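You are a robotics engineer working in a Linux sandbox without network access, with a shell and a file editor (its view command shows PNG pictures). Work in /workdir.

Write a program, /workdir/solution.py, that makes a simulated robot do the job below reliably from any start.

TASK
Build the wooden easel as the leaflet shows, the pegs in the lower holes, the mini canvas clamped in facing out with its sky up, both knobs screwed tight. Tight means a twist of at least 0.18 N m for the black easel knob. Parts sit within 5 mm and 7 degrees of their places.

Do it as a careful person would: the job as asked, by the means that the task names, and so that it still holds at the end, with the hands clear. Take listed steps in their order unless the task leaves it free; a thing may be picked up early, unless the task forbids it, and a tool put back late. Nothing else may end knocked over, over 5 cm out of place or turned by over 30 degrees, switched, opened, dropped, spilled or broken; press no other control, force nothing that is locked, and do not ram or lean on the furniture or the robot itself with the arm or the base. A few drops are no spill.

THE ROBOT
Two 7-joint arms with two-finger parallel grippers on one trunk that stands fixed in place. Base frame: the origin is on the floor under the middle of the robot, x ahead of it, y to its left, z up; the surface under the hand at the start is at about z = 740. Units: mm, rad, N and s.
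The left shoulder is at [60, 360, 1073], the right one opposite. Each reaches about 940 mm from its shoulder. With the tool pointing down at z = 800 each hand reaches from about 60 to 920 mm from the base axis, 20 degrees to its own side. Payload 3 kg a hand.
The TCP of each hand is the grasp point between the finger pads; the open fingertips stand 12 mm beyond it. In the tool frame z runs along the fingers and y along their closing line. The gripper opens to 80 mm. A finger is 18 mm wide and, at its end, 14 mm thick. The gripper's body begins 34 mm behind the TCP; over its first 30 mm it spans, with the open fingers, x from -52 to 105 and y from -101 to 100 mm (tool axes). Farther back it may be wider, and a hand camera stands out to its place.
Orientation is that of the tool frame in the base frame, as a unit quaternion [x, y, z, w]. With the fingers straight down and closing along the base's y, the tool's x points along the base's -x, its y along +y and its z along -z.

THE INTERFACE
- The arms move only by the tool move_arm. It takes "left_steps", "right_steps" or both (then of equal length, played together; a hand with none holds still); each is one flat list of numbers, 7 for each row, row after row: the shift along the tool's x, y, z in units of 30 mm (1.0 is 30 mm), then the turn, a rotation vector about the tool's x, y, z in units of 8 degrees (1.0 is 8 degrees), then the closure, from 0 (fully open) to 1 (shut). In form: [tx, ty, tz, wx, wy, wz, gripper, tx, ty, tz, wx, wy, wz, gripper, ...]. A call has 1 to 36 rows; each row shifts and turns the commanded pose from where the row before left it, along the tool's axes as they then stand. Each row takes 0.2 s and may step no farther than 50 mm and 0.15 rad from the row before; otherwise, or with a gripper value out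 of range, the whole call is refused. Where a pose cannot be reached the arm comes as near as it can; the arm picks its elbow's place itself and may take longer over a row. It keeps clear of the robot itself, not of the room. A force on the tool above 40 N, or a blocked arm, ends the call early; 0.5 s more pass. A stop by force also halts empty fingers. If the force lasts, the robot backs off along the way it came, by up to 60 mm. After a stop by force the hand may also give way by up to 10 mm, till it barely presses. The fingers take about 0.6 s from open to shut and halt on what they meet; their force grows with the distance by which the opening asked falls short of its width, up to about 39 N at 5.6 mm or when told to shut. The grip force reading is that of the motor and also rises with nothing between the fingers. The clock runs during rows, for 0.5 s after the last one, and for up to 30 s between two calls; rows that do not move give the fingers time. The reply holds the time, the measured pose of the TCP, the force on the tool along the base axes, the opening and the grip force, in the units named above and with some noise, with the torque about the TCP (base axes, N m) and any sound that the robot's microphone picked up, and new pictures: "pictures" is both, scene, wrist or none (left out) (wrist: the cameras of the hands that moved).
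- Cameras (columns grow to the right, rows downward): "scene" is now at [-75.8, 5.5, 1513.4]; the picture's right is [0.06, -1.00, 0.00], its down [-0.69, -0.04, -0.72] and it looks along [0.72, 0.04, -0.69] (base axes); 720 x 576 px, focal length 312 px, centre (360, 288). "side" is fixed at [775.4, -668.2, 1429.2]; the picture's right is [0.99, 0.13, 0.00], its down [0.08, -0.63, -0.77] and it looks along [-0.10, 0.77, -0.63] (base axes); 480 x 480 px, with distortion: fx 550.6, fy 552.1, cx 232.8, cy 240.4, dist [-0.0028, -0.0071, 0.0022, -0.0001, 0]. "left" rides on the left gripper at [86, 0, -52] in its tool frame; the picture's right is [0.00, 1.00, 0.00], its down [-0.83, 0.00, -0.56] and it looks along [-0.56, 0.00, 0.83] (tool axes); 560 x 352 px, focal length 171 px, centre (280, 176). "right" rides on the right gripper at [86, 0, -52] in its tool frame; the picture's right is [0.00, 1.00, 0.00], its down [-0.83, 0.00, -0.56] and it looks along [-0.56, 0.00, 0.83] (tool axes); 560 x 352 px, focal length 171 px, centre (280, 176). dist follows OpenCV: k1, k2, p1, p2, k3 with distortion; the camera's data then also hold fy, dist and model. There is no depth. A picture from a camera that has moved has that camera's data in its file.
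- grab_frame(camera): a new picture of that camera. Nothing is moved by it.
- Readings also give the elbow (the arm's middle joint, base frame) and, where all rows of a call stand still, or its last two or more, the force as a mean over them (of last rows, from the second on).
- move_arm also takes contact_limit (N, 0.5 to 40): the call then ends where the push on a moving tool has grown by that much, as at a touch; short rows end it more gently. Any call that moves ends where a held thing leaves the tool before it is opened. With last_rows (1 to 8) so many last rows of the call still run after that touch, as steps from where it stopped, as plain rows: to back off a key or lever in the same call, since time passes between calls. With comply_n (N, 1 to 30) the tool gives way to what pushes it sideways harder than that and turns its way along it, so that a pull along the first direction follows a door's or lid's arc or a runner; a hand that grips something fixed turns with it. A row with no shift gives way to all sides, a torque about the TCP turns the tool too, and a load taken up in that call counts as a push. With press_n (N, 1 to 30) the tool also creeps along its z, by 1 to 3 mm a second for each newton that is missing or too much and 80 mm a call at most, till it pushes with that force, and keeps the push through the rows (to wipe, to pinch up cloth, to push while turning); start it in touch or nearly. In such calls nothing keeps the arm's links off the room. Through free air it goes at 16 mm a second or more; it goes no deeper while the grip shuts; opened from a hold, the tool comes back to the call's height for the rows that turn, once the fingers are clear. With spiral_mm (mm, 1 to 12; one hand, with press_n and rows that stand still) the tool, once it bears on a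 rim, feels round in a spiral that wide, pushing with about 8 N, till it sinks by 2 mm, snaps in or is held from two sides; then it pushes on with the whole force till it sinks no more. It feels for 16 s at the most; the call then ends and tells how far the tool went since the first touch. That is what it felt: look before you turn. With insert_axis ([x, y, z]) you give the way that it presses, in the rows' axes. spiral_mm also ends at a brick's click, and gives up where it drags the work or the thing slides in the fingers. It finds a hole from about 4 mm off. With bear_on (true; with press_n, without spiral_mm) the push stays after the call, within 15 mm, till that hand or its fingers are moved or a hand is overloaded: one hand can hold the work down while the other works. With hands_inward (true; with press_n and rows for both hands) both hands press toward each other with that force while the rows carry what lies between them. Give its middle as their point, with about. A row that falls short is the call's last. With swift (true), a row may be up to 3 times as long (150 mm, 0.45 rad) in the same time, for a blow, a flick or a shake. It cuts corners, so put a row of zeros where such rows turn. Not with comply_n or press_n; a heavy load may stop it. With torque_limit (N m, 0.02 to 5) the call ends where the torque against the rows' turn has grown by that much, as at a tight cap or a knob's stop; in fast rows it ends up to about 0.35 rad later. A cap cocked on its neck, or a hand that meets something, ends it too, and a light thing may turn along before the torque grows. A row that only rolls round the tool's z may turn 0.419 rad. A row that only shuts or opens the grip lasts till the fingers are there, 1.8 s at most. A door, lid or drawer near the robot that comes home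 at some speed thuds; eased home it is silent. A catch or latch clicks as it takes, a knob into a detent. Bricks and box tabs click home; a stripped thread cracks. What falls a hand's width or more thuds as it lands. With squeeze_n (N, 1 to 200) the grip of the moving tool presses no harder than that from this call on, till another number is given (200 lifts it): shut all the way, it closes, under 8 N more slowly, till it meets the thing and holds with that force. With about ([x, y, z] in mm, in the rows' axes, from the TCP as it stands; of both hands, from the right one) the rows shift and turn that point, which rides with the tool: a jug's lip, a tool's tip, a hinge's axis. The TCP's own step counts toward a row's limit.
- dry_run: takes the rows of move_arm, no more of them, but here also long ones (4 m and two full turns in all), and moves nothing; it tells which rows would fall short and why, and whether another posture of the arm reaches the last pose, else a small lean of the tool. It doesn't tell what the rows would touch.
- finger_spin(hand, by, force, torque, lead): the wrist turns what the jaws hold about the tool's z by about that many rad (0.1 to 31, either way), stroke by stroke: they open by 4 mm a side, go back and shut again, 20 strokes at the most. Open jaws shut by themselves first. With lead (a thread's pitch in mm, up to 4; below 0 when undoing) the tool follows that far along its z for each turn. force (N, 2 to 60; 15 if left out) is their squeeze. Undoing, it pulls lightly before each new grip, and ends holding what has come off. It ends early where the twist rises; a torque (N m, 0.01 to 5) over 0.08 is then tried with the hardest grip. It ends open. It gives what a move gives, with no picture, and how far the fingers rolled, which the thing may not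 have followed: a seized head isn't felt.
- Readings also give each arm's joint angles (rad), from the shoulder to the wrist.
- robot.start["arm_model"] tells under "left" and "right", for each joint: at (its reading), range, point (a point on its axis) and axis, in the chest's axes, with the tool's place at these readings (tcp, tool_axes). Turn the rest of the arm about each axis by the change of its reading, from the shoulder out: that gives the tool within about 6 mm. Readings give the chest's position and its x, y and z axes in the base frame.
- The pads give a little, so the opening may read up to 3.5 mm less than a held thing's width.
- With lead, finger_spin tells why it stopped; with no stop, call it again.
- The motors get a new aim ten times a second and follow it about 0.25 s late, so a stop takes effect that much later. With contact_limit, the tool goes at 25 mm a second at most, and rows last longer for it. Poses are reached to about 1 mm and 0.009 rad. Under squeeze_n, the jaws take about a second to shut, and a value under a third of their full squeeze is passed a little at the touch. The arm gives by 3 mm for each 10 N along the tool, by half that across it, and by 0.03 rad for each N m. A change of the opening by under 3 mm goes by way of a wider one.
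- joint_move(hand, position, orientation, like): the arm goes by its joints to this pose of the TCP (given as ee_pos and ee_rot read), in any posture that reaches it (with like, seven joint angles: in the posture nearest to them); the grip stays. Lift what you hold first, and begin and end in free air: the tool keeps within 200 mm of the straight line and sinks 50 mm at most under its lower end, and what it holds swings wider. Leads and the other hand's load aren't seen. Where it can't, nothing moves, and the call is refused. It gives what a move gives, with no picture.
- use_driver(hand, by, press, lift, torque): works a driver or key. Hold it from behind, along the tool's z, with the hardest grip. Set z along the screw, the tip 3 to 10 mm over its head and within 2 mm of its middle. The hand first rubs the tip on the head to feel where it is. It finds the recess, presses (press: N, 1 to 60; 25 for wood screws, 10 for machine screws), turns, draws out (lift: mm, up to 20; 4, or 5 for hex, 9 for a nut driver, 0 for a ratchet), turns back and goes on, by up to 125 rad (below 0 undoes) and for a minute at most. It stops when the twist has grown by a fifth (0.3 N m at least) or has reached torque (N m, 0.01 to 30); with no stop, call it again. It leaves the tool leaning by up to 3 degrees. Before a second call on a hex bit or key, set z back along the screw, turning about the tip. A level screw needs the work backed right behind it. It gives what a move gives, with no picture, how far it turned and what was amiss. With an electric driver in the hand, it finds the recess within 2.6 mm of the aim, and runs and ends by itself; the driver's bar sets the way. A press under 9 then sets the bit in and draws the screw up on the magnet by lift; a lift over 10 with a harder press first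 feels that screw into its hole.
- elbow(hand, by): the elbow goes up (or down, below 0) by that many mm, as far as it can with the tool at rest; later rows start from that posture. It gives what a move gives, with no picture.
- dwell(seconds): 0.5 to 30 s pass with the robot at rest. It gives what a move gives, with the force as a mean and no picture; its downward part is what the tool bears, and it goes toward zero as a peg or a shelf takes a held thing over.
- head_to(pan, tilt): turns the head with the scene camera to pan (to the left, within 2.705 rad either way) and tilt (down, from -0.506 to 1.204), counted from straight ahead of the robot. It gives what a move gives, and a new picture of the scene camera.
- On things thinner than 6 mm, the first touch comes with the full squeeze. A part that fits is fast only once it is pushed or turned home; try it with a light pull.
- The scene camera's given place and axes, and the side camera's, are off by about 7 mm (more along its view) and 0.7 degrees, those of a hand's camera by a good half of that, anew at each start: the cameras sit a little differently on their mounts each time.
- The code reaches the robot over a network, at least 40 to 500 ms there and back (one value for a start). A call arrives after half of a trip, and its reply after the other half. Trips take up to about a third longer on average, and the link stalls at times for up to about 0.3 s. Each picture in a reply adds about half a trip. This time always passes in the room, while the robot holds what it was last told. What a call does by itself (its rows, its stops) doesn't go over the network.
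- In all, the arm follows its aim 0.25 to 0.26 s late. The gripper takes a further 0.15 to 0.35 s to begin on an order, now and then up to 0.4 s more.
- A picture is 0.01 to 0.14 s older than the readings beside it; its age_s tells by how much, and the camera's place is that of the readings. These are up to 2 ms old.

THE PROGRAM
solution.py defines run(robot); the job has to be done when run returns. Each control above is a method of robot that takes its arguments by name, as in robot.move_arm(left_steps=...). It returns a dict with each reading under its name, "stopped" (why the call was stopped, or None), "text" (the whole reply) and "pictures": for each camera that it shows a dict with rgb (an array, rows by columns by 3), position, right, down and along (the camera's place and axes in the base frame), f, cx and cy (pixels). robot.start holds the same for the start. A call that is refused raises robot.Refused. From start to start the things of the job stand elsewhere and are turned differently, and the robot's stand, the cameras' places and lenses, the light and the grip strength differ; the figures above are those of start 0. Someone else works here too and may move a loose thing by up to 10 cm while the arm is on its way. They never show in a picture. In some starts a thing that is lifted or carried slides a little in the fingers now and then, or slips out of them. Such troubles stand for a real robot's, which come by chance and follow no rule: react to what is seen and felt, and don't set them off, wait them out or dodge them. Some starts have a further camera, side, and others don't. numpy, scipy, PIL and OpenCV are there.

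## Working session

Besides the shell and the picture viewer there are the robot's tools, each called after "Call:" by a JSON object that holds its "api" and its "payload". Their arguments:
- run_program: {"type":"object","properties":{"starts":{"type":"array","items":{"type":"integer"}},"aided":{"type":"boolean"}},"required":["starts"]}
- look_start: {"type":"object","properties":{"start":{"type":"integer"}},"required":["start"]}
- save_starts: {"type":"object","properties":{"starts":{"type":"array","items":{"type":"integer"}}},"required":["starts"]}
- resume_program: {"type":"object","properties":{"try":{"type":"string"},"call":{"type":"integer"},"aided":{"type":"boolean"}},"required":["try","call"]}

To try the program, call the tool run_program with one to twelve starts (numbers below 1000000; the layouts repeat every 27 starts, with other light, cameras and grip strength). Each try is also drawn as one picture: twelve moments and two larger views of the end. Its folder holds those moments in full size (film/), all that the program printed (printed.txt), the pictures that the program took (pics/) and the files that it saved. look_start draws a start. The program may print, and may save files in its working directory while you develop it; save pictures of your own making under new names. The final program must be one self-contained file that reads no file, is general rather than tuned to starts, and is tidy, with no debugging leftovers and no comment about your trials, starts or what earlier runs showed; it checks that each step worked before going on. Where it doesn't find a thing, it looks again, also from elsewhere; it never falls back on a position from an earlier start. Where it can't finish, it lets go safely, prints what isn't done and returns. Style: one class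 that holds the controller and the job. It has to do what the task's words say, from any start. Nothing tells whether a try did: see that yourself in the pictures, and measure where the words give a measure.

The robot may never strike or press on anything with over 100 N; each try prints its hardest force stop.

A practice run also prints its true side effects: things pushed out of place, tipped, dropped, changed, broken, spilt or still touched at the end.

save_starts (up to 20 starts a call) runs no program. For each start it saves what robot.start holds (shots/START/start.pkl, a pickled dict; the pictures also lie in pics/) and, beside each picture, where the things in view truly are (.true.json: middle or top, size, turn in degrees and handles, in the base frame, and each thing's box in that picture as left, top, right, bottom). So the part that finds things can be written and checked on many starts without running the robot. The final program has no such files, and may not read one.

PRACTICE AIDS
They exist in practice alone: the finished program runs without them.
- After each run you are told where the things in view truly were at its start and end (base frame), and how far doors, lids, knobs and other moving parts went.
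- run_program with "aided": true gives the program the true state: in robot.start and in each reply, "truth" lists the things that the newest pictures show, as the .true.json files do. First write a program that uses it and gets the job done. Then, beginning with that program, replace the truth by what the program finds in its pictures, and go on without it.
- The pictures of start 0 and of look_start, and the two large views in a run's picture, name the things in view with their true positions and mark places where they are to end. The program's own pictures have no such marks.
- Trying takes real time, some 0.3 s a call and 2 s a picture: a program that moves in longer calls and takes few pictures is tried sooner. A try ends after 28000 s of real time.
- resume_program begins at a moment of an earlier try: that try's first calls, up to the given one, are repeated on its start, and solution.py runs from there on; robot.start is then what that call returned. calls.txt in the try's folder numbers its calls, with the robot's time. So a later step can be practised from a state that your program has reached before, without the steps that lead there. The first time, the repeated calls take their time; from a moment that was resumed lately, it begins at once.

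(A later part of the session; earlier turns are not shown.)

```bash
cd /workdir && sed -n 520,600p src/s_job.py && cat src/m_motion.py
```

```text
        if self.line(holder, at @ shift(z=8), step=1.5, contact_limit=2):
            raise RuntimeError('the fingers do not feel the crown')
        self.drive(holder, [self.aim[holder]] * 6, press_n=15, bear_on=True)
        self.aim[holder] = self.tool[holder]
        for slope, peg in itertools.product(slopes, self.fitted('peg')):
            self.press_peg(peg, OTHER[holder], slope)
        self.rest(OTHER[holder])
        self.withdraw(holder)
        self.rest(holder)
        self.holder = OTHER[holder]

    def look_over(self):
        """Looks from both sides whether every part sits in its place."""
        middle = [apply(peg.pose, 47 * Z) for peg in self.fitted('peg')] + [apply(self.rail(), (0, -30, 150))]
        sights = [self.peer(hand, middle, [self.base.pose[:3, :3] @ (0.7 * OUTWARD[hand], 1, -0.2)]) for hand in HANDS]
        self.inspect(sights)
        for part in self.group(self.base)[1:]:
            distance, angle = apart(part.seat, part.step.seat)
            if distance > 7 or angle > 7:
                raise RuntimeError('the %s does not sit in its place' % part.kind)

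    # ------------------------------------------------------------ the job

    def find_parts(self):
        if not self.surveys:
            self.survey()
        if self.missing():
            raise RuntimeError('not to be seen: ' + ', '.join(part.kind for part in self.missing()))

    def clear_hands(self, anywhere):
        """Puts back what a hand still holds, or down where it is, and takes the arms out of the way."""
        for hand in sorted(HANDS, key=lambda hand: self.tool[hand][0, 3], reverse=True):
            self.aim[hand] = self.tool[hand]
            part = self.held[hand]
            if part and anywhere:
                self.line(hand, moved(self.aim[hand], -self.tool[hand][2, 3] * Z + TABLE * Z), step=5, contact_limit=3)
            elif part and self.grip[hand].lift:
                self.carry(hand, [moved(part.home, 45 * Z)], [part.home])
                self.set_down(hand, part.home)
            if self.at_work[hand]:
                (self.let_go if self.grip[hand] else self.withdraw)(hand)
            self.rest(hand)

    def attempt(self, action, *arguments):
        try:
            action(*arguments)
        except (RuntimeError, self.robot.Refused) as trouble:
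            print('Trouble:', trouble)
            return False
        return True

    def persist(self, action, *arguments):
        """Tries a step several times. After each trouble it clears the hands and looks round anew."""
        self.failed = []
        for _ in range(6):
            if self.attempt(action, *arguments):
                return True
            any(self.attempt(self.clear_hands, anywhere) for anywhere in (False, False, True, True))
            self.attempt(self.survey)
        return False

    def run(self):
        tasks = [('finding the parts', self.find_parts), ('setting up the base', self.set_base),
                 ('gathering the pegs', self.gather_pegs)]
        tasks += [('fitting the ' + step.kind, self.fit_part, step) for step in STEPS]
        tasks.insert(-1, ('pushing the pegs home', self.press_pegs, 0.3))
        tasks += [('centring the canvas', self.centre_canvas), ('pushing the pegs home', self.press_pegs, 0.3, 0),
                  ('the last look', self.look_over)]
        for i, (_, *task) in enumerate(tasks):
            if not self.persist(*task):
                print('Not done:', ', '.join(task[0] for task in tasks[i:]))
                return
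        print('The easel is built.')


def run(robot):
    Easel(robot).run()


# ---------------------------------------------------------------- the controller

HANDS = ('left', 'right')
OTHER = {'left': 'right', 'right': 'left'}
OUTWARD = {'left': 1, 'right': -1}
CELL, GRID_CORNER, GRID_SIZE = 2.0, np.array([440.0, -700.0]), (330, 800)    # the map of the table
TABLE, LAYER = 740.0, 4.0   # the table's height, and the spacing of the map's layers above it
TABLETOP = [box((480, -1500, TABLE - 200), (1400, 900, TABLE))]
HOVER = shift(0, 0, -45)    # where the hand waits before a grip
STATIONS = {    # places of a hand's camera for a survey: x, y, height, bearing, tilt
    'left': [(520, 380, 320, 0, 0), (520, 80, 320, 0, 10), (680, 130, 290, -90, 34),
             (850, 130, 300, 180, 30), (860, 400, 300, 180, 30), (660, 540, 300, -90, 20)],
    'right': [(520, -330, 320, 0, 0), (520, -60, 320, 0, 10), (680, -120, 290, 90, 34),
              (850, -130, 300, 180, 30), (870, -380, 300, 180, 30), (640, -400, 300, 90, 25)]}
CAMERA = shift(86, 0, -52) @ turn(Y, -34) @ turn(Z, 90)     # a hand's camera in the tool's frame
SIGHTS = np.array([turn(Z, bearing) @ turn(Y, 90 + dip) @ shift(z=-distance) @ turn(Z, roll)    # cameras round a point
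                   for bearing in range(0, 360, 20) for dip in (5, 25, 50, 75)
                   for distance in (160, 210, 270) for roll in range(30, 360, 60)])
FIXTURES = ('stand', 'block')
FOUND, SURE = 0.25, 0.42    # how well the pictures must bear out a part: from afar and from near by
KNOB_FOUND = 0.5            # any small black thing looks somewhat like a knob


class Easel:
    """Finds the parts with the hands' cameras and builds the easel. A step that does not work
    raises RuntimeError; the robot then clears its hands, looks again and repeats the step."""

    def __init__(self, robot):
        self.robot = robot
        start = robot.start
        chest = pose(start['chest position'], np.array(start['chest axes']).T)
        self.arm = {hand: arm_from_model(start['arm_model'][hand], chest) for hand in HANDS}
        self.held, self.in_tool, self.grip, self.at_work = (dict.fromkeys(HANDS) for _ in range(4))
        self.note(start)
        self.aim = dict(self.tool)
        self.opening = dict.fromkeys(HANDS, 80.0)
        self.parts = [SimpleNamespace(kind=kind, pose=None, seat=None, step=None) for kind in (
            'base trough ledge clamp canvas stand knob knob block upright upright crown peg peg').split()]
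        self.base = self.parts[0]
        self.room = [box((500, -900, TABLE), (1100, 900, TABLE + 160)),     # until the table is mapped
                     box((1000, -900, TABLE), (1200, 900, TABLE + 310))]
        self.clutter, self.outline = [], None
        self.mounting = dict.fromkeys(HANDS, shift())
        self.table_tone = {}
        self.surveys = 0
        self.failed = []        # the grips that did not work in this step
        self.holder = 'right'   # the hand that did not hold the easel down last
        self.reserve = 0.01     # how near a joint may come to its limit

    # ------------------------------------------------------------ readings and rows

    def note(self, reply):
        self.reply = reply
        self.tool = {hand: pose(reply[hand + '_ee_pos'],
                                Rotation.from_quat(reply[hand + '_ee_rot']).as_matrix())
                     for hand in HANDS}
        self.joints = {hand: np.array(reply[hand + '_joint angles']) for hand in HANDS}
        self.width = {hand: reply[hand + '_grip_width'] for hand in HANDS}
        for hand, part in self.held.items():
            if part:
                self.place(part, self.tool[hand] @ self.in_tool[hand])
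        return reply

    def drive(self, hand, poses, **options):
        """Runs the tool through the poses, one row each. Tells whether it got to the end."""
        for first in range(0, len(poses), 36):
            rows, at = [], self.aim[hand]
            for T in poses[first:first + 36]:
                step, at = inverse(at) @ T, T
                rows += [*step[:3, 3] / 30, *np.degrees(rotvec(step[:3, :3])) / 8,
                         1 - self.opening[hand] / 80]
            steps = {hand + '_steps': [float(value) for value in rows]}
            reply = self.note(self.robot.move_arm(pictures='none', **steps, **options))
            distance, angle = apart(self.tool[hand], at)
            arrived = not reply['stopped'] and distance < 9 and angle < 4
            self.aim[hand] = at if arrived else self.tool[hand]
            if self.held[hand] and self.width[hand] < self.grip[hand].width / 2:
                part, self.held[hand] = self.held[hand], None
                self.place(part, None)
                raise RuntimeError('the %s slipped out of the fingers' % part.kind)
            if not arrived:
                return False
        return True

    def line(self, hand, goal, step=20, degrees=5, **options):
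        return self.drive(hand, between(self.aim[hand], goal, step, degrees), **options)

    def settle(self, hand, goal, tolerance=0.5):
        """Steps on till the measured pose, not just the commanded one, is at the goal."""
        for _ in range(3):
            distance, angle = apart(self.tool[hand], goal)
            if distance < tolerance and angle < 0.3:
                break
            self.aim[hand] = self.tool[hand]
            if not self.line(hand, goal, contact_limit=4):
                break

    def fingers(self, hand, opening, **options):
        self.opening[hand] = float(np.clip(opening, 0, 80))
        self.drive(hand, [self.aim[hand]], **options)

    # ------------------------------------------------------------ where things are

    def known(self, but=()):
        return [part for part in self.parts
                if part.pose is not None and not any(part is other for other in but)]

    def missing(self):
        return [part for part in self.parts if part.pose is None and part.kind not in FIXTURES]

    def loose(self, kind):
        return [part for part in self.known() if part.kind == kind and part.seat is None]

    def group(self, part):
        """The part and, if it is the base, all that has been fitted to it."""
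        return [part] + [other for other in self.parts if part is self.base and other.seat is not None]

    def place(self, part, T):
        part.pose = T
        for other in self.group(part)[1:]:
            other.pose = None if T is None else T @ RAIL @ other.seat

    def shape(self, part):
        return SOLIDS[part.kind] + [solid for other in self.group(part)[1:]
                                    for solid in placed(RAIL @ other.seat, SOLIDS[other.kind])]

    def solids(self, parts, shapes=SOLIDS):
        return [solid for part in parts for solid in placed(part.pose, shapes[part.kind])]

    def surroundings(self, part):
        return self.room + self.solids(self.known(self.group(part)))

    def obstacles(self, hand, but=()):
        """Everything on the table that the hand does not hold, and the other arm."""
        held = self.group(self.held[hand]) if self.held[hand] else []
        return self.room + self.solids(self.known([*but, *held])) + self.arm_boxes(OTHER[hand])

    def arm_boxes(self, hand):
        middles, radii = link_spheres(self.arm[hand], self.joints[hand])
        boxes = [(pose(middle), np.full(3, 0.85 * r)) for middle, r in zip(middles[0], radii)]
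        return boxes + placed(self.tool[hand], PALM + finger_boxes(self.width[hand]))

    def body(self, hand):
        part = self.held[hand]
        if part is None:
            return PALM + finger_boxes(self.opening[hand])
        return PALM + finger_boxes(self.width[hand]) + placed(self.in_tool[hand], self.shape(part))

    def inside_table(self, points):
        """How far each point lies within the table's outline."""
        edges = unit(np.roll(self.outline, -1, 0) - self.outline)
        return ((points[..., None, :2] - self.outline) * edges[:, ::-1] * (-1, 1)).sum(-1).min(-1)

    # ------------------------------------------------------------ planning the arms' ways

    def link_gaps(self, hand, Q, obstacles):
        middles, radii = link_spheres(self.arm[hand], Q)
        return (point_gaps(middles, within(obstacles, middles, 140) + TABLETOP).min(-1) - radii).min(-1)

    def postures(self, hand, targets):
        """For each target, postures that reach it, and how much joint room each has."""
        arm, targets = self.arm[hand], np.asarray(targets).reshape(-1, 4, 4)
        seeds = np.array([[0, 0.4, 0, 1.8, wrist, 1.0, roll]
                          for wrist in (-1.8, 0, 1.8) for roll in (-2.6, -0.8, 1.0)])
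        Q = np.tile(seeds, (len(targets), 1, 1))
        way = targets[:, :3, 3] - 200 * targets[:, :3, 2] - arm.points[1]
        Q[..., 0] = (np.arctan2(way[:, 1], way[:, 0]) * arm.axes[0, 2])[:, None]
        Q, reached = solve(arm, np.repeat(targets, len(seeds), 0), Q.reshape(-1, 7), 45, 0.12)
        room = np.where(reached, joint_room(arm, Q), -1)
        if reached.any():
            room[reached] = np.minimum(room[reached], self.link_gaps(hand, Q[reached], self.obstacles(hand)) / 25)
        return Q.reshape(len(targets), -1, 7), room.reshape(len(targets), -1)

    def follow(self, hand, paths, start):
        """The postures that the arm goes through along each path, and whether it can."""
        arm, length = self.arm[hand], max(map(len, paths))
        poses = np.array([path + path[-1:] * (length - len(path)) for path in paths])
        Q, track = np.broadcast_to(start, (len(paths), 7)), []
        possible, least = np.ones(len(paths), bool), np.minimum(self.reserve, joint_room(arm, Q) - 0.01)
        for i in range(length):
            after, reached = solve(arm, poses[:, i], Q, 8)
            possible &= reached & (np.abs(after - Q).max(1) < 0.7) & (joint_room(arm, after) > least)
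            Q = after
            track.append(Q)
        return poses, np.stack(track, 1), possible

    def candidates(self, hand, goal):
        """Paths to the goal: over arches of several heights, with the turns that suit the joints."""
        arm, start, now = self.arm[hand], self.aim[hand], self.joints[hand]
        Q, room = self.postures(hand, [goal])
        ends = []
        for i in np.argsort(np.abs(Q[0] - now).sum(1)):
            if room[0, i] > 0 and all(np.abs(Q[0, i] - q).max() > 0.8 for q in ends):
                ends.append(Q[0, i])
        swings = [[start, goal]] + [
            [start, *forward(arm, now + np.linspace(0, 1, 5)[1:-1, None] * (q - now))[0], goal] for q in ends[:3]]
        top = max(start[2, 3], goal[2, 3])
        for swing, lift, pull in itertools.product(swings, (0, 40, 100, 170, 260), (0, 0.6)):
            corners = [T[:3, 3] + (top + lift - T[2, 3]) * (Z + pull * unit((arm.points[1] - T[:3, 3]) * (1, 1, 0)))
                       for T in (start, goal)]
            stations = [pose(at, T[:3, :3]) for at, T in zip(np.linspace(*corners, len(swing)), swing)]
            yield through([start, *stations, goal], 28 if self.held[hand] else 35, 7)

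    def route(self, hand, goal, then=()):
        """Rows through free air to the goal, from which the arm can go on through `then`."""
        paths = list(self.candidates(hand, goal))
        poses, track, possible = self.follow(hand, paths, self.joints[hand])
        _, onward, goes_on = self.follow(hand, [through([goal, *then], 30, 7)] * len(paths), track[:, -1])
        obstacles, body = self.obstacles(hand), self.body(hand)
        needed = [min(12, clearance([self.aim[hand], goal], body, boxes).min() - 1.5)
                  for boxes in (obstacles, TABLETOP)]
        best = np.inf, None
        for k in sorted(np.nonzero(possible & goes_on)[0], key=lambda k: len(paths[k])):
            n = len(paths[k])
            if n > best[0]:
                break
            gaps = [clearance(poses[k, :n], body, boxes) for boxes in (obstacles, TABLETOP)]
            links = self.link_gaps(hand, np.r_[track[k, :n], onward[k]], obstacles)
            if (np.min(gaps, 1) < needed).any() or links.min() < min(0, links[0] - 1):
                continue
            room = joint_room(self.arm[hand], np.r_[track[k, n // 4:], onward[k]]).min()
            cost = (n + 0.5 * np.maximum(30 - np.min([*gaps, links[:n] + 15], 0), 0).sum()
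                    + 150 * max(0.3 - room, 0))
            if self.held[hand]:
                middles = (poses[k, :n] @ self.in_tool[hand] @ bulk(self.held[hand].kind)[0])[:, :3, 3]
                cost += 0.1 * np.maximum(30 - self.inside_table(middles), 0).sum()
            if cost < best[0]:
                best = cost, paths[k]
        return best[1]

    def go(self, hand, path):
        """Drives a planned path; the last rows make up for the drift on the way."""
        if path is None:
            raise RuntimeError('the %s hand finds no way' % hand)
        for rows in filter(None, (path[:-3], path[-3:])):
            if not self.drive(hand, through([self.aim[hand], *rows], 48, 8.4)):
                raise RuntimeError('the %s hand was stopped on its way' % hand)
            self.aim[hand] = self.tool[hand]

    def travel(self, hand, goal, then=()):
        self.go(hand, self.route(hand, goal, then))

    def way_out(self, hand):
        """Rows that take the hand up and back to the robot, if need be first backing off or stepping aside."""
        starts = [self.aim[hand] @ shift(z=-back) for back in (0, 70, 140, 210)]
        starts += [moved(self.aim[hand], by) for by in (80 * OUTWARD[hand] * Y, -80 * X, 80 * X)]
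        for i, start in enumerate(starts):
            trial, out = self.imagine(), through([self.aim[hand], start], 25, 5) * bool(i)
            trial.reserve = self.reserve
            if out and not trial.slide(hand, out):
                continue
            for y in (430, 250, 100):
                goal = shift(430, y * OUTWARD[hand], TABLE + 330) @ DOWN
                for T in (goal, pose(goal[:3, 3], start[:3, :3]), goal @ turn(Z, 150), goal @ turn(Z, -150)):
                    path = trial.route(hand, T)
                    if path:
                        return out + path
        return None

    def rest(self, hand):
        """Puts the arm out of the way, in its plain posture."""
        arm, goal = self.arm[hand], shift(430, 430 * OUTWARD[hand], TABLE + 330) @ DOWN
        posture = solve(arm, goal, [0, 0, 0, 2.2, 0, 1.0, 0])[0][0]
        if max(apart(self.aim[hand], goal)) > 8:
            path = self.way_out(hand)
            if path:
                self.go(hand, path)
            else:
                self.line(hand, moved(self.aim[hand], (-30, 0, 70)), contact_limit=8)
                swing, obstacles = np.linspace(self.joints[hand], posture, 40), self.obstacles(hand)
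                if (clearance(forward(arm, swing)[0], self.body(hand), obstacles + TABLETOP).min() < 10
                        or self.link_gaps(hand, swing, obstacles).min() < -10):
                    raise RuntimeError('the %s hand cannot get clear' % hand)
        if np.abs(posture - self.joints[hand]).max() > 0.3:
            self.note(self.robot.joint_move(
                hand=hand, position=goal[:3, 3].tolist(), like=posture.tolist(),
                orientation=Rotation.from_matrix(goal[:3, :3]).as_quat().tolist()))
            self.aim[hand] = self.tool[hand]

    # ------------------------------------------------------------ choosing hand, grip and way

    def imagine(self, more_room=()):
        """A copy of the controller to plan with."""
        trial = copy.copy(self)
        for name in ('aim', 'tool', 'joints', 'opening', 'width', 'held', 'in_tool'):
            setattr(trial, name, dict(getattr(self, name)))
        trial.room, trial.reserve = self.room + list(more_room), 0.06
        return trial

    def ease(self, hand, part, poses, grips, taking=False):
        """The cost of holding the part at each pose with each grip; infinite where the hand cannot."""
        tools = np.array(poses)[:, None] @ np.array([grip.slack @ grip.pose if taking else grip.pose for grip in grips])
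        openings = np.array([grip.opening for grip in grips])
        obstacles, gaps = self.obstacles(hand, [part]), np.zeros(tools.shape[:2])
        for opening in set(openings):
            body, alike = PALM + finger_boxes(opening), tools[:, openings == opening]
            gaps[:, openings == opening] = np.min(
                [clearance(alike, body, obstacles, 10), clearance(alike @ HOVER, body, obstacles, 10),
                 8 * clearance(alike, body, TABLETOP, 2)], 0).reshape(len(poses), -1)
        costs = np.where(gaps > 1, 4 * np.maximum(10 - gaps, 0), np.inf)
        free = np.isfinite(costs)
        if free.any():
            Q, room = self.postures(hand, tools[free])
            hovers = np.repeat(tools[free] @ HOVER, Q.shape[1], 0)
            Q, reached = solve(self.arm[hand], hovers, Q.reshape(-1, 7), 6)
            room = np.minimum(room, np.where(reached, joint_room(self.arm[hand], Q), -1).reshape(room.shape)).max(1)
            costs[free] += np.where(room > 0.05, 150 * np.maximum(0.35 - room, 0), np.inf)
        return costs

    def slide(self, hand, path, but=()):
        """In imagination: runs the hand through the poses. Tells whether it can, without touching."""
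        track, possible = self.follow(hand, [path], self.joints[hand])[1:]
        body, obstacles = PALM + finger_boxes(self.width[hand]), self.obstacles(hand, but)
        gaps = clearance([self.aim[hand], *path], body, obstacles, 3)
        self.aim[hand], self.tool[hand], self.joints[hand] = path[-1], path[-1], track[0, -1]
        return possible[0] and gaps.min() > min(1, gaps[0] - 0.5)

    def glide(self, hand, tools, *but):
        """In imagination: goes through free air to the first pose and straight on through the others."""
        path = self.route(hand, tools[0], tools[1:])
        return path and self.slide(hand, path + through(tools, 15, 5), but)

    def rehearse(self, plan):
        trial, hand, grip = self.imagine(), plan.hand, plan.grip
        at = plan.part.pose @ plan.spin @ grip.slack @ grip.pose
        trial.opening[hand] = trial.width[hand] = grip.opening
        if not trial.glide(hand, [at @ HOVER, at, moved(at, grip.lift * Z)], plan.part):
            return False
        trial.held[hand], trial.in_tool[hand], trial.width[hand] = plan.part, inverse(grip.pose), grip.width
        tools = [T @ grip.pose for T in plan.way.poses]
        if grip.mode != 'press' or len(tools) == 1:
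            return trial.glide(hand, tools, plan.part)
        slides = trial.glide(hand, tools + [moved(tools[-1], 15 * Z) @ shift(z=-70)], plan.part)
        trial.held[hand] = None
        return slides and trial.way_out(hand)

    def choose(self, part, grips, ways, hands=HANDS):
        """The best hand, grip and way; a way lists the part's poses from free air to its place."""
        if not grips or not ways:
            return None
        spins, plans = spins_of(part.kind)[:None if grips[0].lift else 1], []
        for hand in hands:
            taking = self.ease(hand, part, part.pose @ spins, grips, True)
            taking += [grip.cost + 20 * self.failed.count((hand, id(grip))) for grip in grips]
            best = [i for i in np.argsort(taking.min(0))[:max(10, 400 // len(ways))] if taking[:, i].min() < np.inf]
            if best:
                placing = self.ease(hand, part, [way.poses[-1] for way in ways], [grips[i] for i in best])
                plans += [SimpleNamespace(part=part, hand=hand, grip=grips[i], way=way, spin=spins[k],
                                          cost=taking[k, i] + cost + way.cost)
                          for way, costs in zip(ways, placing) for i, cost in zip(best, costs)
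                          for k in np.nonzero(taking[:, i] + cost < np.inf)[0]]
        plans.sort(key=lambda plan: plan.cost)
        return next(filter(self.rehearse, plans[:8] + plans[8::len(plans) // 20 + 1]), None)
```

```bash
cd /workdir && cat t_st.py allplan.sh t_plan.py lg.sh ed.py res.py; sh lg.sh 043_start220 170 | head -40; ls runs/043_start220 | grep -v view
```

```text
exec(open('load.py').read())
def load_state(path):
    s=Easel.__new__(Easel); s.__dict__=pickle.load(open(glob.glob(path)[0],'rb')); s.base=s.parts[0]; return s
def why(s,h,p,g,poses,spin=0):
    t=s.imagine(); t.opening[h]=t.width[h]=g.opening; at=p.pose@turn(Z,spin)@g.pose
    ok=t.glide(h,[at@HOVER,at,moved(at,g.lift*Z)],p); print('take',ok,t.joints[h],s.ease(h,p,[p.pose@turn(Z,spin),poses[-1]],[g]).ravel())
    if not ok: return
    t.held[h],t.in_tool[h],t.width[h]=p,inverse(g.pose),g.width; T=[P@g.pose for P in poses]; Q,r=t.postures(h,T[:1]); print(' ends',Q[0][r[0]>0].round(1).tolist()[:4],r.max())
    paths=list(t.candidates(h,T[0])); poses,track,poss=t.follow(h,paths,t.joints[h]); 
    _,on,go=t.follow(h,[through(T,30,7)]*len(paths),track[:,-1]); print(' ',poss*1+go*poss)
    print(' ',[(int(k),int(clearance(poses[k],t.body(h),t.obstacles(h)).min()),int(clearance(poses[k],t.body(h),TABLETOP).min()),int(t.link_gaps(h,np.r_[track[k],on[k]],t.obstacles(h)).min())) for k in np.nonzero(poss&go)[0][:9]])
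def why_step(s,i):
    step=STEPS[i]; seat=s.rail()@step.seat; grips=[g for g in GRIPS[step.kind] if g.fits]
    for p in s.loose(step.kind):
        print(p.kind,p.pose[:3,3])
        for h in HANDS:
            a=s.ease(h,p,p.pose@[turn(Z,a) for a in SPINS.get(p.kind,[0])],grips); b=s.ease(h,p,[seat@turn(Z,a) for a in step.turns],grips)
            print(h,'take',a.min(0),'place',b.min(0))
            for k in np.argsort(a.min(0)+b.min(0))[:2]:
                if np.isfinite(a.min(0)+b.min(0))[k]:
                    an=step.turns[b[:,k].argmin()]; why(s,h,p,grips[k],[seat@shift(0,step.aside,step.top+16)@turn(Z,an),seat@turn(Z,an)],list(SPINS.get(p.kind,[0]))[a[:,k].argmin()])
def show(*ss): sheet([draw(s.parts,'',0.6,s.room,s.outline) for s in ss],1)
export OMP_NUM_THREADS=1 OPENBLAS_NUM_THREADS=1
echo ${@:-$(seq 0 26)} | xargs -n1 -P2 timeout 900 python t_plan.py > v/p0.txt 2>&1; sort -n v/p0.txt | sed 's/ uprL0 uprL0 troL0 pegR0 pegR0 ledL0/ ../; s/ knoR0 knoR0/ ../' | cut -c1-330
exec(open('load.py').read())
from truth import things
import traceback
class Sim(Easel):
    def __init__(s,L):
        super().__init__(Fake(L)); s.L=L; s.T=world(things(L)); s.log=[]
        if not any(t.kind=='stand' for t in s.T):
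            c=[t for t in s.T if t.kind=='canvas'][0]; s.T.append(SimpleNamespace(kind='stand',pose=moved(c.pose,-12*Z)))
    def survey(s):
        if s.surveys: raise SystemError
        s.surveys=1; T=list(s.T)
        for p in s.parts:
            i=[t.kind for t in T].index(p.kind); p.pose=T.pop(i).pose
            if p.kind in('peg','knob'): p.pose[:3,:3]=np.eye(3)
        src=[81,55,110,111,112,113,114,115,89,36,118,119,39,121,41,123,124,125,126,127,128,129,49,50,132,133,134][s.L]
        s.room,s.outline=pickle.load(open('v/room%d.pkl'%src,'rb'))
        s.rest('right'); s.rest('left')
    def TASK(s,i): pass
    def confirm(s,*a): pass
    def inspect(s,*a): return 1
    def sits(s,views,part,step,least): part.seat,part.step=step.seat,step; s.place(s.base,s.base.pose); return True
    def screw(s,hand): s.held[hand]=None; return True
    def look(s,hand): return None
    def support(s,*a): return 1
    def view_of(s,*a): return None
    def fingers(s,hand,opening,**k):
        s.robot.block=s.want if opening==0 else 0; super().fingers(hand,opening,**k)
    def line(s,hand,goal,step=20,degrees=5,**k):
        return super().line(hand,goal,step,degrees,**k) and k.get('contact_limit')!=2
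    def push(s,hand,frame,height,force,step=1): 
        s.line(hand,moved(s.aim[hand],(max(height,0)-s.offset(hand,frame)[2])*frame[:3,2]),10); return s.offset(hand,frame)[2]-(1.0 if force==3 else 0)+6*(force==2)
    def take(s,plan):
        s.want=plan.grip.width; g=plan.grip; e=plan.way.poses[-1]@bulk(plan.part.kind)[0]
        s.log.append('%s%s%s%d'%(plan.part.kind[:3],plan.hand[0].upper(),'' if g.mode=='firm' else g.mode[0],g.cost)+('' if hasattr(plan.way,'turn') else '>%d,%d,%d'%(*e[:2,3],heading(e)) ))
        super().take(plan)
    def attempt(s,action,*a): action(*a); return True
if __name__=='__main__':
  for L in map(int,sys.argv[1:]):
    t=time.time(); s=Sim(L); out='ok'
    try: 
        import io,contextlib
        with contextlib.redirect_stdout(io.StringIO()): s.run()
    except RuntimeError as e:
        out='FAIL %s @%s'%(e,'>'.join(f.name for f in traceback.extract_tb(e.__traceback__)[3:])); pickle.dump(s.__dict__,open('v/fail%d.pkl'%L,'wb'))
    print(L,out,'cpu %.0f t %.0f short %d room %.2f'%(time.time()-t,s.robot.t,s.robot.short,s.robot.least),' '.join(s.log),flush=True)
# lg.sh DIR [width]: log with runs of pushes folded
awk '/^    push/{n++; last=$0; next} {if(n){print last " (x" n ")"; n=0} print}' $(ls -d runs/*$1* | tail -1)/log.txt | cut -c1-${2:-170}
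def sub(f,a,b,n=1):
    f='/workdir/'+(f if '/' in f or f.endswith('.py') else 'src/'+[x for x in __import__('os').listdir('/workdir/src') if x.startswith(f)][0]); s=open(f).read()
    assert s.count(a)==n,(f,a,s.count(a)); open(f,'w').write(s.replace(a,b))
def swap(f,start,end,new):
    """replace from start up to (not including) end"""
    f='/workdir/'+(f if '/' in f or f.endswith('.py') else 'src/'+[x for x in __import__('os').listdir('/workdir/src') if x.startswith(f)][0]); s=open(f).read()
    assert s.count(start)==1,(f,start,s.count(start)); i=s.index(start); j=s.index(end,i+1) if end else len(s); open(f,'w').write(s[:i]+new+s[j:])
import sys,glob,pickle,zlib,base64,os
d=glob.glob('runs/%03d_*'%int(sys.argv[1])+(sys.argv[3] if len(sys.argv)>3 else ''))[0]; raw=open(d+'/task%s.pkl'%sys.argv[2],'rb').read()
os.system('sh b.sh x_log.py '+os.environ.get('X','')); open('solution.py','a').write('STATE=%r\n'%base64.b64encode(zlib.compress(raw)))
print(os.path.basename(d),'call',pickle.loads(raw)['calls']-1)
survey c44 t65 cpu38 views12 room227 0.8,0.9,-9.4|0.1,-0.2,-0.2 -0.5,2.4,2.2|0.0,0.2,-0.2
   bas 0.87 ? tro 0.91 ? led 0.93 ? cla 0.92 ? can 0.83 ? sta 0.81 ? kno 0.85 ? kno 0.84 ? blo 0.90 ? upr 0.73 ? upr 0.71 ? cro 0.89 ? peg 0.72 ? peg 0.65 ?
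TAKE c44 t65 upright left press20 >628,-15,90
  confirm v13 m0.73 d2.2,0.0 ?
  confirm v14 m0.80 d0.1,0.0 ?
  held w39.6 f0 3.0,-0.3,-4.7|0.1,-0.0,0.1
  confirm v15 m0.59 d5.7,1.0 ?
TAKE c58 t117 upright left press20 >632,14,0
  confirm v16 m0.74 d4.1,0.9 ?
  confirm v17 m0.76 d0.7,0.1 ?
  held w39.4 f0 1.2,-0.1,-5.1|0.2,0.1,0.0
  confirm v18 m0.63 d1.0,0.5 ?
TAKE c72 t144 upright left press20 >634,-14,0
  confirm v19 m0.76 d0.2,0.1 ?
  confirm v20 m0.77 d0.2,0.0 ?
  held w40.1 f1 1.2,0.3,-5.2|-0.3,0.3,0.2
  confirm v21 m0.63 d1.0,0.0 ?
TAKE c86 t170 upright left press20 >634,16,0
  confirm v22 m0.67 d1.0,0.1 ?
  confirm v23 m0.75 d0.4,0.0 ?
  held w40.2 f1 1.7,-1.6,-5.0|-0.2,0.1,0.2
  confirm v24 m0.67 d2.4,0.1 ?
TAKE c100 t195 upright left press20 >636,-15,0
  confirm v25 m0.72 d0.1,0.0 ?
  confirm v26 m0.79 d0.3,0.0 ?
  held w40.2 f1 3.4,-1.5,-4.7|-0.0,0.1,-0.1
  confirm v27 m0.58 d1.9,0.0 ?
TAKE c114 t219 upright left press20 >591,4,90
  confirm v28 m0.83 d1.6,0.1 ?
  confirm v29 m0.88 d0.5,0.0 ?
  held w40.1 f0 -1.3,0.7,-5.1|-0.1,-0.1,0.2
  confirm v30 m0.82 d1.6,0.1 ?
TAKE c128 t249 upright left press20 >592,35,0
  confirm v31 m0.84 d0.0,0.0 ?
  confirm v32 m0.86 d0.3,0.1 ?
  held w40.4 f0 -0.5,-0.4,-5.5|0.0,-0.2,-0.0
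  confirm v33 m0.80 d0.2,0.1 ?
TAKE c142 t280 upright left press20 >592,5,0
  confirm v34 m0.83 d0.2,0.1 ?
  confirm v35 m0.87 d0.5,0.1 ?
calls.txt
film
film.png
log.txt
moves.txt
pics
printed.txt
solution.py
task0.pkl
task1.pkl
trouble156.pkl
trouble310.pkl
trouble464.pkl
trouble617.pkl
```

```bash
cd /workdir && cat src/b_parts.py && cat load.py
```

```text
# ---------------------------------------------------------------- the parts
# Each part has its own frame: x along its length, its front towards -y, z = 0 at its foot.

RAIL = shift(0, 12, 56.4) @ turn(X, -10)    # the top of the base's rail; z runs up the uprights
SOCKET = 30.0                               # depth of the rail's sockets
SIDES = (60, -60)                           # where the uprights stand along the rail
PEG_HOLE = 62 - SOCKET                      # heights above the rail ...
LEDGE_SEAT = PEG_HOLE + 7
CANVAS_SEAT = LEDGE_SEAT + 16
CLAMP_SEAT = CANVAS_SEAT + 127 - 7
CROWN_SEAT = 236 - SOCKET
KNOB_SEAT = CROWN_SEAT + 12
STUD_TIP = 260 - SOCKET

BLOCKS = {
    'base': [box((-120, -80, 0), (120, 80, 16)), box((-110, -20, -44), (110, 20, 0), RAIL)],
    'upright': [box((-8, -8, 0), (8, 8, 230)), box((-5.5, -5.5, 0), (5.5, 5.5, 236))],
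    'trough': [box((-100, -2, 0), (100, 34, 14)), box((-100, -34, 0), (100, 34, 4)),
               box((-100, -34, 0), (100, -28.5, 14))],
    'ledge': [box((-110, -26.5, 0), (110, 26.5, 16)), box((-110, -26.5, 0), (110, -18.5, 23))],
    'clamp': [box((-82, -26.5, 7), (82, 26.5, 23)), box((-82, -26.5, 0), (82, -18.5, 23))],
    'crown': [box((-85, -12, 0), (85, 12, 12))],
    'canvas': [box((-89, -8, 0), (89, 8, 127))],
    'block': [box((-90, -20, 0), (90, 20, 32))],
    'stand': [box((-60, -40, 0), (60, 40, 12)), box((-60, 10, 0), (60, 20, 34)),
              box((-60, -20, 0), (60, -10, 34))],
    'peg': [], 'knob': [box((-6, -6, 6), (6, 6, 20))],
}
RODS = {    # radius, bottom and top of what is round about a part's z
    'upright': [(3, 236, 260)], 'peg': [(3, 0, 28), (7, 28, 48)], 'knob': [(7.5, 0, 6), (13.4, 6, 17.7)],
}
SOLIDS = {kind: boxes + [box((-r, -r, low), (r, r, high)) for r, low, high in RODS.get(kind, ())]
          for kind, boxes in BLOCKS.items()}
CORES = {kind: boxes + [box((-0.72 * r, -0.72 * r, low), (0.72 * r, 0.72 * r, high), turn(Z, angle))
                        for r, low, high in RODS.get(kind, ()) for angle in (0, 45)]
         for kind, boxes in BLOCKS.items()}


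def bulk(kind):
    """The largest box of a part."""
    return max(CORES[kind], key=lambda solid: solid[1].prod())


def middle_of(kind, T):
    return (T @ bulk(kind)[0])[..., :3, 3]


def lowest(kind, T):
    """The height of the part's lowest point."""
    rods = [box((-r, 0, low), (r, 0, high), turn(Z, angle))
            for r, low, high in RODS.get(kind, ()) for angle in range(0, 180, 15)]
    return apply(T, lattice(BLOCKS[kind] + rods))[:, 2].min()


def grounded(kind, T, point):
    """T shifted so that the part stands on the floor with its middle over the point."""
    return moved(T, point - np.r_[middle_of(kind, T)[:2], lowest(kind, T)])


def levelled(kind, T):
    """The pose that the part tips into from T, on a level floor."""
    up = np.round(T[2, :3] / np.abs(T[2, :3]).max() / 1.999)
    tip = Rotation.align_vectors([Z], [T[:3, :3] @ up])[0].as_matrix()
    return grounded(kind, pose(rotation=tip) @ T, np.r_[middle_of(kind, T)[:2], lowest(kind, T)])


def loop(points):
    points = np.array(points, float)
    return list(zip(points, np.roll(points, -1, 0)))


def loft(*loops):
    """The edges of polygons with equally many corners, and those that join them."""
    joins = [pair for a, b in zip(loops, loops[1:]) for pair in zip(np.array(a), np.array(b))]
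    return sum(map(loop, loops), joins)


def profile(length, corners):
    return loft(*[[(x, y, z) for y, z in corners] for x in (-length / 2, length / 2)])


def slab(length, width, height):
    return profile(length, [(-width / 2, 0), (width / 2, 0), (width / 2, height), (-width / 2, height)])


def square(size, x, y, z):
    return [(x + a * size / 2, y + b * size / 2, z) for a, b in ((1, 1), (-1, 1), (-1, -1), (1, -1))]


def circle(radius, frame):
    angles = np.arange(12) * np.pi / 6
    return loop(apply(frame, 1.02 * radius * np.c_[np.cos(angles), np.sin(angles), 0 * angles]))


def slots(y, *heights):
    return [edge for x in SIDES for z in heights for edge in loop(square(17.5, x, y, z))]


EDGES = {
    'base': slab(240, 160, 16) + [apply(RAIL, edge) for edge in (
        profile(220, [(-20, -44.5), (20, -37.5), (20, 0), (-20, 0)])
        + loop(square(16.8, 60, 0, 0)) + loop(square(16.8, -60, 0, 0)))],
    'upright': loft(square(16, 0, 0, 0), square(16, 0, 0, 230), square(11, 0, 0, 236)) + [
        edge for y in (-8, 8) for z in (62, 84) for edge in circle(3.3, shift(0, y, z) @ turn(X, 90))],
    'trough': slots(16, 0, 14) + profile(200, [
        (-34, 0), (34, 0), (34, 14), (-2, 14), (-2, 4), (-28.5, 4), (-28.5, 14), (-34, 14)]),
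    'ledge': slots(9.5, 0, 16) + profile(220, [
        (-26.5, 0), (26.5, 0), (26.5, 16), (-18.5, 16), (-18.5, 23), (-26.5, 23)]),
    'clamp': slots(9.5, 7, 23) + profile(164, [
        (-26.5, 0), (-18.5, 0), (-18.5, 7), (26.5, 7), (26.5, 23), (-26.5, 23)]),
    'crown': slab(170, 24, 12) + [edge for x in SIDES for z in (0, 12) for edge in circle(4, shift(x, 0, z))],
    'canvas': slab(178, 16, 127),
    'block': slab(180, 40, 32) + circle(3.75, shift(-68, 0, 32)) + circle(3.75, shift(-23, 0, 32)),
    'stand': profile(120, [(-40, 0), (40, 0), (40, 12), (20, 12), (20, 34), (10, 34), (10, 12),
                           (-10, 12), (-10, 34), (-20, 34), (-20, 12), (-40, 12)]),
    'peg': [], 'knob': circle(3, shift(z=20)),
}


def edge_points(kind, eye, spacing):
    """Points on a part's edges, as seen from eye, with the edges' directions."""
    edges = list(EDGES[kind])
    for radius, low, high in RODS.get(kind, ()):
        toward = np.degrees(np.arctan2(eye[1], eye[0]))
        aside = np.degrees(np.arccos(min(1, radius / np.hypot(*eye[:2]))))
        edges += [apply(turn(Z, toward + side * aside), [(radius, 0, low), (radius, 0, high)])
                  for side in (1, -1)]
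        for z, faces in ((low, eye[2] < low), (high, eye[2] > high)):
            edges += [(a, b) for a, b in circle(radius, shift(z=z))
                      if faces or (a + b)[:2] @ eye[:2] > 2 * radius ** 2]
    start, end = np.array(edges, float).transpose(1, 0, 2)
    counts = np.ceil(np.linalg.norm(end - start, axis=1) / spacing).astype(int)
    edge = np.repeat(np.arange(len(counts)), counts)
    along = (np.arange(len(edge)) - (np.cumsum(counts) - counts)[edge] + 0.5) / counts[edge]
    return start[edge] + along[:, None] * (end - start)[edge], unit(end - start)[edge]


def lattice(boxes, counts=(2, 2, 2), inset=0.0):
    """Points spread through the boxes; by default their corners."""
    grid = np.array(list(itertools.product(*[np.linspace(-1, 1, n) for n in counts])))
    return np.concatenate([apply(middle, grid * np.maximum(half - inset, 0)) for middle, half in boxes])


def filling(kind):
    """Points spread evenly through a part."""
    corners = lattice(CORES[kind])
    points = np.random.default_rng(0).uniform(corners.min(0), corners.max(0), (1000, 3))
    return points[point_gaps(points, CORES[kind]).min(1) < 0][:200]


def grown(boxes, by):
    return [(middle, half + by) for middle, half in boxes]


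def above(boxes, height):
    """Those of the boxes that reach above the height."""
    return [(middle, half) for middle, half in boxes if middle[2, 3] + np.abs(middle[2, :3]) @ half > height]


def hidden(eye, points, boxes):
    """Whether one of the boxes lies between the eye and each of the points."""
    blocked = np.zeros(len(points), bool)
    for middle, half in boxes:
        origin = (eye - middle[:3, 3]) @ middle[:3, :3]
        rays = middle[:3, :3].T @ (points - eye).T + 1e-9
        first, second = (-half - origin)[:, None] / rays, (half - origin)[:, None] / rays
        enter, leave = np.minimum(first, second).max(0), np.maximum(first, second).min(0)
        blocked |= (enter < leave) & (enter < 1) & (enter > 0)
    return blocked


# ---------------------------------------------------------------- the leaflet's steps

def leaflet_step(kind, seat, top, gate, feel, force, turns=(0,), aside=0):
    """A part's seat in the rail's frame. Along the seat's z, the part may first touch at the height
    top and is caught below the height gate; feel is the spacing of the search for that opening."""
    return SimpleNamespace(kind=kind, seat=seat, top=top, gate=gate, feel=feel, force=force,
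                           turns=turns, aside=aside)


ROUND = range(0, 360, 30)
STEPS = [
    *[leaflet_step('upright', shift(x, 0, -SOCKET), SOCKET, 20, 2, 12, (0, 180)) for x in SIDES],
    leaflet_step('trough', shift(0, -16, 0), STUD_TIP, 194, 3, 6),
    *[leaflet_step('peg', shift(x, 20, PEG_HOLE) @ turn(X, 90), 28, 21, 1.5, 3, (90, 270)) for x in SIDES],
    leaflet_step('ledge', shift(0, -9.5, LEDGE_SEAT), STUD_TIP - LEDGE_SEAT, 194 - LEDGE_SEAT, 3, 6),
    leaflet_step('canvas', shift(0, -18, CANVAS_SEAT), 7, 3.5, 2, 4, aside=-15),
    leaflet_step('clamp', shift(0, -9.5, CLAMP_SEAT), STUD_TIP - 7 - CLAMP_SEAT, 12, 3, 6),
    leaflet_step('crown', shift(0, 0, CROWN_SEAT), STUD_TIP - CROWN_SEAT, 17, 1.3, 6, (0, 180)),
    *[leaflet_step('knob', shift(x, 0, KNOB_SEAT), STUD_TIP - KNOB_SEAT, 8.5, 1.3, 3, ROUND) for x in SIDES],
]
for number, each in enumerate(STEPS):
    each.number = number
PLAY = {    # how much fitted parts may be off their seats, along and about their own axes
    'upright': ((0, 0, 0), (0.5, 0.5, 0)), 'peg': ((0.3, 0.3, 3), (1, 1, 0)),
    'canvas': ((2.5, 1, 0.5), (0.5, 0.2, 0.3)),
    **dict.fromkeys(('trough', 'ledge', 'clamp', 'crown', 'knob'), ((1.2, 1.2, 0.7), (0.5, 0.2, 0.4)))}
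FEELING = [(0, 0)] + [(r * np.cos(a), r * np.sin(a)) for r, n in ((1, 6), (2, 12))
                      for a in np.arange(n) * 2 * np.pi / n - np.pi / 2]


def built(count):
    """The boxes, in the base's frame, of the parts that so many steps put on it."""
    return [solid for step in STEPS[:count] for solid in placed(RAIL @ step.seat, SOLIDS[step.kind])]


# ---------------------------------------------------------------- ways to take hold of the parts

def hold(pose, opening, width, cost, lift=45, mode='firm', fits=True, slack=np.eye(4), face=Z):
    """The tool's pose in a part's frame. fits tells whether the part may be fitted from this grip,
    slack how the part gives way as the fingers close, and face on which of its sides they press."""
    return SimpleNamespace(pose=pose, opening=opening, width=width, cost=cost + 6 * apart(slack, np.eye(4))[1],
                           lift=lift, mode=mode, fits=fits, slack=slack, face=face)


def from_above(x, y, floor, roll, tilt):
    """The tool, tilted about its closing line, with its fingertips just above the floor."""
    depth = 12 * np.cos(np.radians(tilt)) + 9 * abs(np.sin(np.radians(tilt)))
    return shift(x, y, floor + depth + 1.4) @ DOWN @ turn(Z, roll) @ turn(Y, tilt)


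def across(y, floor, opening, width, places, tilts, frame=np.eye(4), **more):
    """Grips across a part's width, at places along its length."""
    return [hold(frame @ from_above(x, y, floor, roll, tilt), opening, width, 0.6 * abs(x) + abs(tilt), **more)
            for x in places for roll in (0, 180) for tilt in tilts]


def picking(frame, floor, rolls, opening, width, cost, mode='firm'):
    """Grips on a small part that has fallen over; the farther from its axis, the less handy."""
    poses = [frame @ from_above(0, 0, floor + 0.8, roll, tilt)
             for roll in rolls for tilt in (-28, -18, 0, 25, 45, 60)]
    return [hold(T, opening, width, cost + np.degrees(np.arccos(-0.999 * T[2, 2])), 45, mode, False) for T in poses]


def pressing(top, y=0, frame=np.eye(4), opening=40, places=(0,)):
    """The fingertips on a part's top, to push it or to slide it over the table."""
    return [hold(frame @ shift(x, y, top) @ DOWN @ turn(Z, roll) @ turn(Y, tilt) @ shift(9 * np.sign(tilt), 0, -12),
                 opening, opening, abs(tilt) + abs(x), 0, 'press', face=frame[:3, 2])
            for x in places for roll in (90, -90) for tilt in (0, 20, -20, 35, -35, 50, -50)]


LYING = [turn(Z, roll) @ shift(-8, 0, 0) @ turn(Y, 90) for roll in (0, 90, 180, 270)]   # an upright's sides
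GRIPS = {
    'base': across(0, -27, 62, 39.8, [0], (0, 20, -20), RAIL, lift=8)
    + across(0, -21, 62, 39.8, [0], (35, -35), RAIL, lift=8),
    'upright': [hold(side @ from_above(-112, 0, 0, roll, tilt), opening, 15.3, cost + 10 * (not fits), fits=fits)
                for side in LYING for opening, cost in ((30, 0), (22, 15))
                for roll, tilt, fits in ((180, 28, True), (180, 0, False), (0, 0, False))],
    'trough': across(-31.2, 4, 17, 5.3, (0, 20, -20), (0, 15, -15)),
    'ledge': across(-22.5, 16, 18, 8.8, (0, 20, -20), (0, 15, -15)),
    'clamp': across(0, 6, 64, 52.6, (0, 20, -20), (0, 15, -15, 30, -30)),
    'crown': across(0, 0, 38, 22.9, (0, 30, -30), (0, 20, -20, 35, -35)),
    'canvas': across(0, 107, 34, 15.7, (0, 30, -30), (0, 20, -20, 35, -35, 50, -50)) + [
        grip for lean in (8, -8) for grip in across(0, 107, 58, 15.7, [0], (0, 20, -20), slack=turn(X, lean))],
    'peg': [hold(shift(z=42) @ DOWN @ turn(Y, tilt), 26, 13.2, abs(tilt))
            for tilt in (0, 15, -15, 30, -30, -40, 45, 55, 65, 75)],
    'knob': [hold(shift(z=16) @ DOWN, 40, 26.5, 0)] + [
        hold(shift(z=13) @ DOWN @ turn(Y, tilt) @ shift(z=-6), 38, 26.5, 40 + abs(tilt), fits=False)
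        for tilt in range(-135, 136, 15)],
}
PICKS = {   # further grips on the small parts, for when they have fallen over
    'peg': picking(shift(z=41) @ turn(Y, 90), -7, (0, 180), 26, 13.2, 40)
    + picking(shift(z=48) @ turn(Y, 180), 8, [0], 26, 13.2, 40)
    + picking(shift(z=24) @ turn(Y, 90), -7, (90, -90), 60, 47, 70)
    + picking(shift(z=38) @ turn(Y, 90), -7, (30, -30, 150, -150), 34, 18, 120, 'soft'),
    'knob': picking(shift(z=20) @ turn(Y, 180), 0.5, [0], 38, 26.5, 40)
    + picking(shift(z=10) @ turn(Y, 90), -11, (90, -90), 32, 19.5, 70),
}
SPINS = {'peg': range(0, 360, 15), 'knob': ROUND}    # turns about z that change nothing
TILTS = {'peg': (0, -90, 105, -105, 180), 'knob': (0, 15, -15, 75, -75, 105, -105, 180)}
DRAGS = {
    'base': [hold(RAIL @ shift(x, 0, -13) @ turn(X, 10 + lean) @ DOWN @ turn(Z, roll) @ turn(Y, tilt),
                  66, 42, 0.4 * abs(x) + abs(tilt) + 2 * abs(lean + 10), 0, 'soft')
             for x in (0, 45, -45, 90, -90) for roll in (0, 180) for tilt in (0, 25, -25, 45, -45)
             for lean in (-10, 5, 20, -25)],
    'upright': [each for side in LYING for each in pressing(16, 0, side @ shift(-115))],
    **{kind: [each for height, tilt, top in sides for roll in (0, 45, 90, 135)
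              for each in pressing(top, 0, shift(z=height) @ turn(Y, tilt) @ turn(Z, roll), 0)]
       for kind, sides in (('peg', [(38, 90, 7), (38, -90, 7)]),
                           ('knob', [(0, 0, 20), (0, 180, 0), (13, 90, 13), (13, -90, 13)]))},
    **{kind: pressing(top, y, places=(0, 45, -45))
       for kind, top, y in (('trough', 14, 10), ('ledge', 16, 0), ('clamp', 23, 0), ('crown', 12, 0))},
}
for side in (90, -90):      # a crown that has fallen on its side tips flat when it is slid
    DRAGS['crown'] += pressing(12, 0, shift(z=6) @ turn(X, side))
for table in (GRIPS, PICKS, DRAGS):     # the hand's body has to stay clear of the part
    table.update({kind: [grip for grip in grips if clearance(grip.pose, PALM, SOLIDS[kind])[0] > 1.5]
                  for kind, grips in table.items()})
PUSHES = {      # ways to push on fitted parts with the closed fingertips
    **{side: [push for roll in (0, 90) for push in pressing(90, 0, shift(z=55) @ turn(Y, angle) @ turn(Z, roll), 0)]
       for side, angle in (('one side', 90), ('other side', -90))},
    'head': pressing(48, -5, opening=0),
    'top': [push for roll in (0, 90) for push in pressing(12, 0, turn(Z, roll), 0)],
}


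def fallen(kind, T):
    return kind in PICKS and T[2, 2] < 0.9


def grips_of(kind, T):
    return GRIPS[kind] + (PICKS[kind] if fallen(kind, T) else [])


def spins_of(kind):
    return np.array([turn(Z, angle) for angle in SPINS.get(kind, [0])])
import sys,glob,time
exec(''.join(open(f).read() for f in sorted(glob.glob('/workdir/src/*.py'))+['/workdir/dev.py','/workdir/fake.py']))
def survey_set(d):
    st=pickle.load(open(d+'/start.pkl','rb')); s=Easel(SimpleNamespace(start=st)); views=[]; truth={}
    for h in HANDS:
        o=OTHER[h]; s.tool[o]=shift(430,430*OUTWARD[o],1070)@DOWN; s.joints[o]=solve(s.arm[o],s.tool[o],[0,0,0,2.2,0,1,0])[0][0]
        for i in range(6):
            v=pickle.load(open(f'{d}/{h}{i}.pkl','rb')); s.tool[h]=v['tool']; views.append(s.view_of(h,v))
            truth.update({(t['name'],tuple(t['centre'])):t for t in v['truth']})
    return s,views,world(truth.values())
def overlay(s,view,parts=None,k=1):
    im=cv2.resize(view.image[...,::-1].astype(np.uint8),None,fx=k,fy=k,interpolation=cv2.INTER_CUBIC)
    for t in s.traces([view],parts or s.known()):
        for u in s.project(view,apply(t.part.pose,t.points)): cv2.circle(im,tuple(np.round((u+.5)*k-.5).astype(int).tolist()),0,(0,255,0),-1)
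    return im
COL=dict(base=(90,170,220),upright=(60,120,200),trough=(160,140,20),ledge=(40,140,230),clamp=(30,50,110),crown=(80,150,150),peg=(0,0,255),knob=(0,0,0),canvas=(200,60,200),block=(140,200,220),stand=(120,200,120))
def draw(parts,title,k=0.36,extra=(),outline=None):
    im=np.full((int(680*k),int(1600*k),3),255,np.uint8)
    px=lambda p:np.c_[(900-p[:,1])*k,(1120-p[:,0])*k].astype(np.int32)
    def bx(M,h,c,fill=False):
        pts=cv2.convexHull(px(lattice([(M,h)])))
        cv2.fillConvexPoly(im,pts,c) if fill else cv2.polylines(im,[pts],True,c,1)
    for M,h in sorted(extra,key=lambda b:b[1][2]): bx(M,h,(int(max(0,235-1.5*h[2])),)*3,True)
    if outline is not None: cv2.polylines(im,[px(outline)],True,(255,0,0))
    for p in parts:
        if p.pose is not None:
            for M,h in placed(p.pose,SOLIDS[p.kind]): bx(M,h,COL[p.kind])
    cv2.putText(im,title,(4,14),0,0.5,(0,0,255)); cv2.rectangle(im,(0,0),im.shape[1::-1],(0,0,0)); return im
def sheet(ims,cols=3,out='v/a.png'):
    ims=list(ims)
    while len(ims)%cols: ims.append(ims[0]*0)
    cv2.imwrite(out,np.vstack([np.hstack(ims[i:i+cols]) for i in range(0,len(ims),cols)]))
def run_dir(r): return sorted(glob.glob('/workdir/runs/*_start%s'%r))[-1] if '_' not in str(r) else '/workdir/runs/'+r
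def fresh(L=0): return Easel(SimpleNamespace(start=pickle.load(open('/workdir/shots/%d/start.pkl'%L,'rb'))))
def replay(s,d,ns):
    views=[]; truth={}
    for n in ns:
        h,p,st=pickle.load(open('%s/view%03d.pkl'%(d,n),'rb')); p=dict(p); p['rgb']=cv2.imdecode(p['rgb'],-1)
        for k in('arm','tool','joints','width','aim'): setattr(s,k,st[k])
        views.append(s.view_of(h,p)); truth.update({(t['name'],tuple(t['centre'])):t for t in st['truth']})
    return views,list(truth.values())
```

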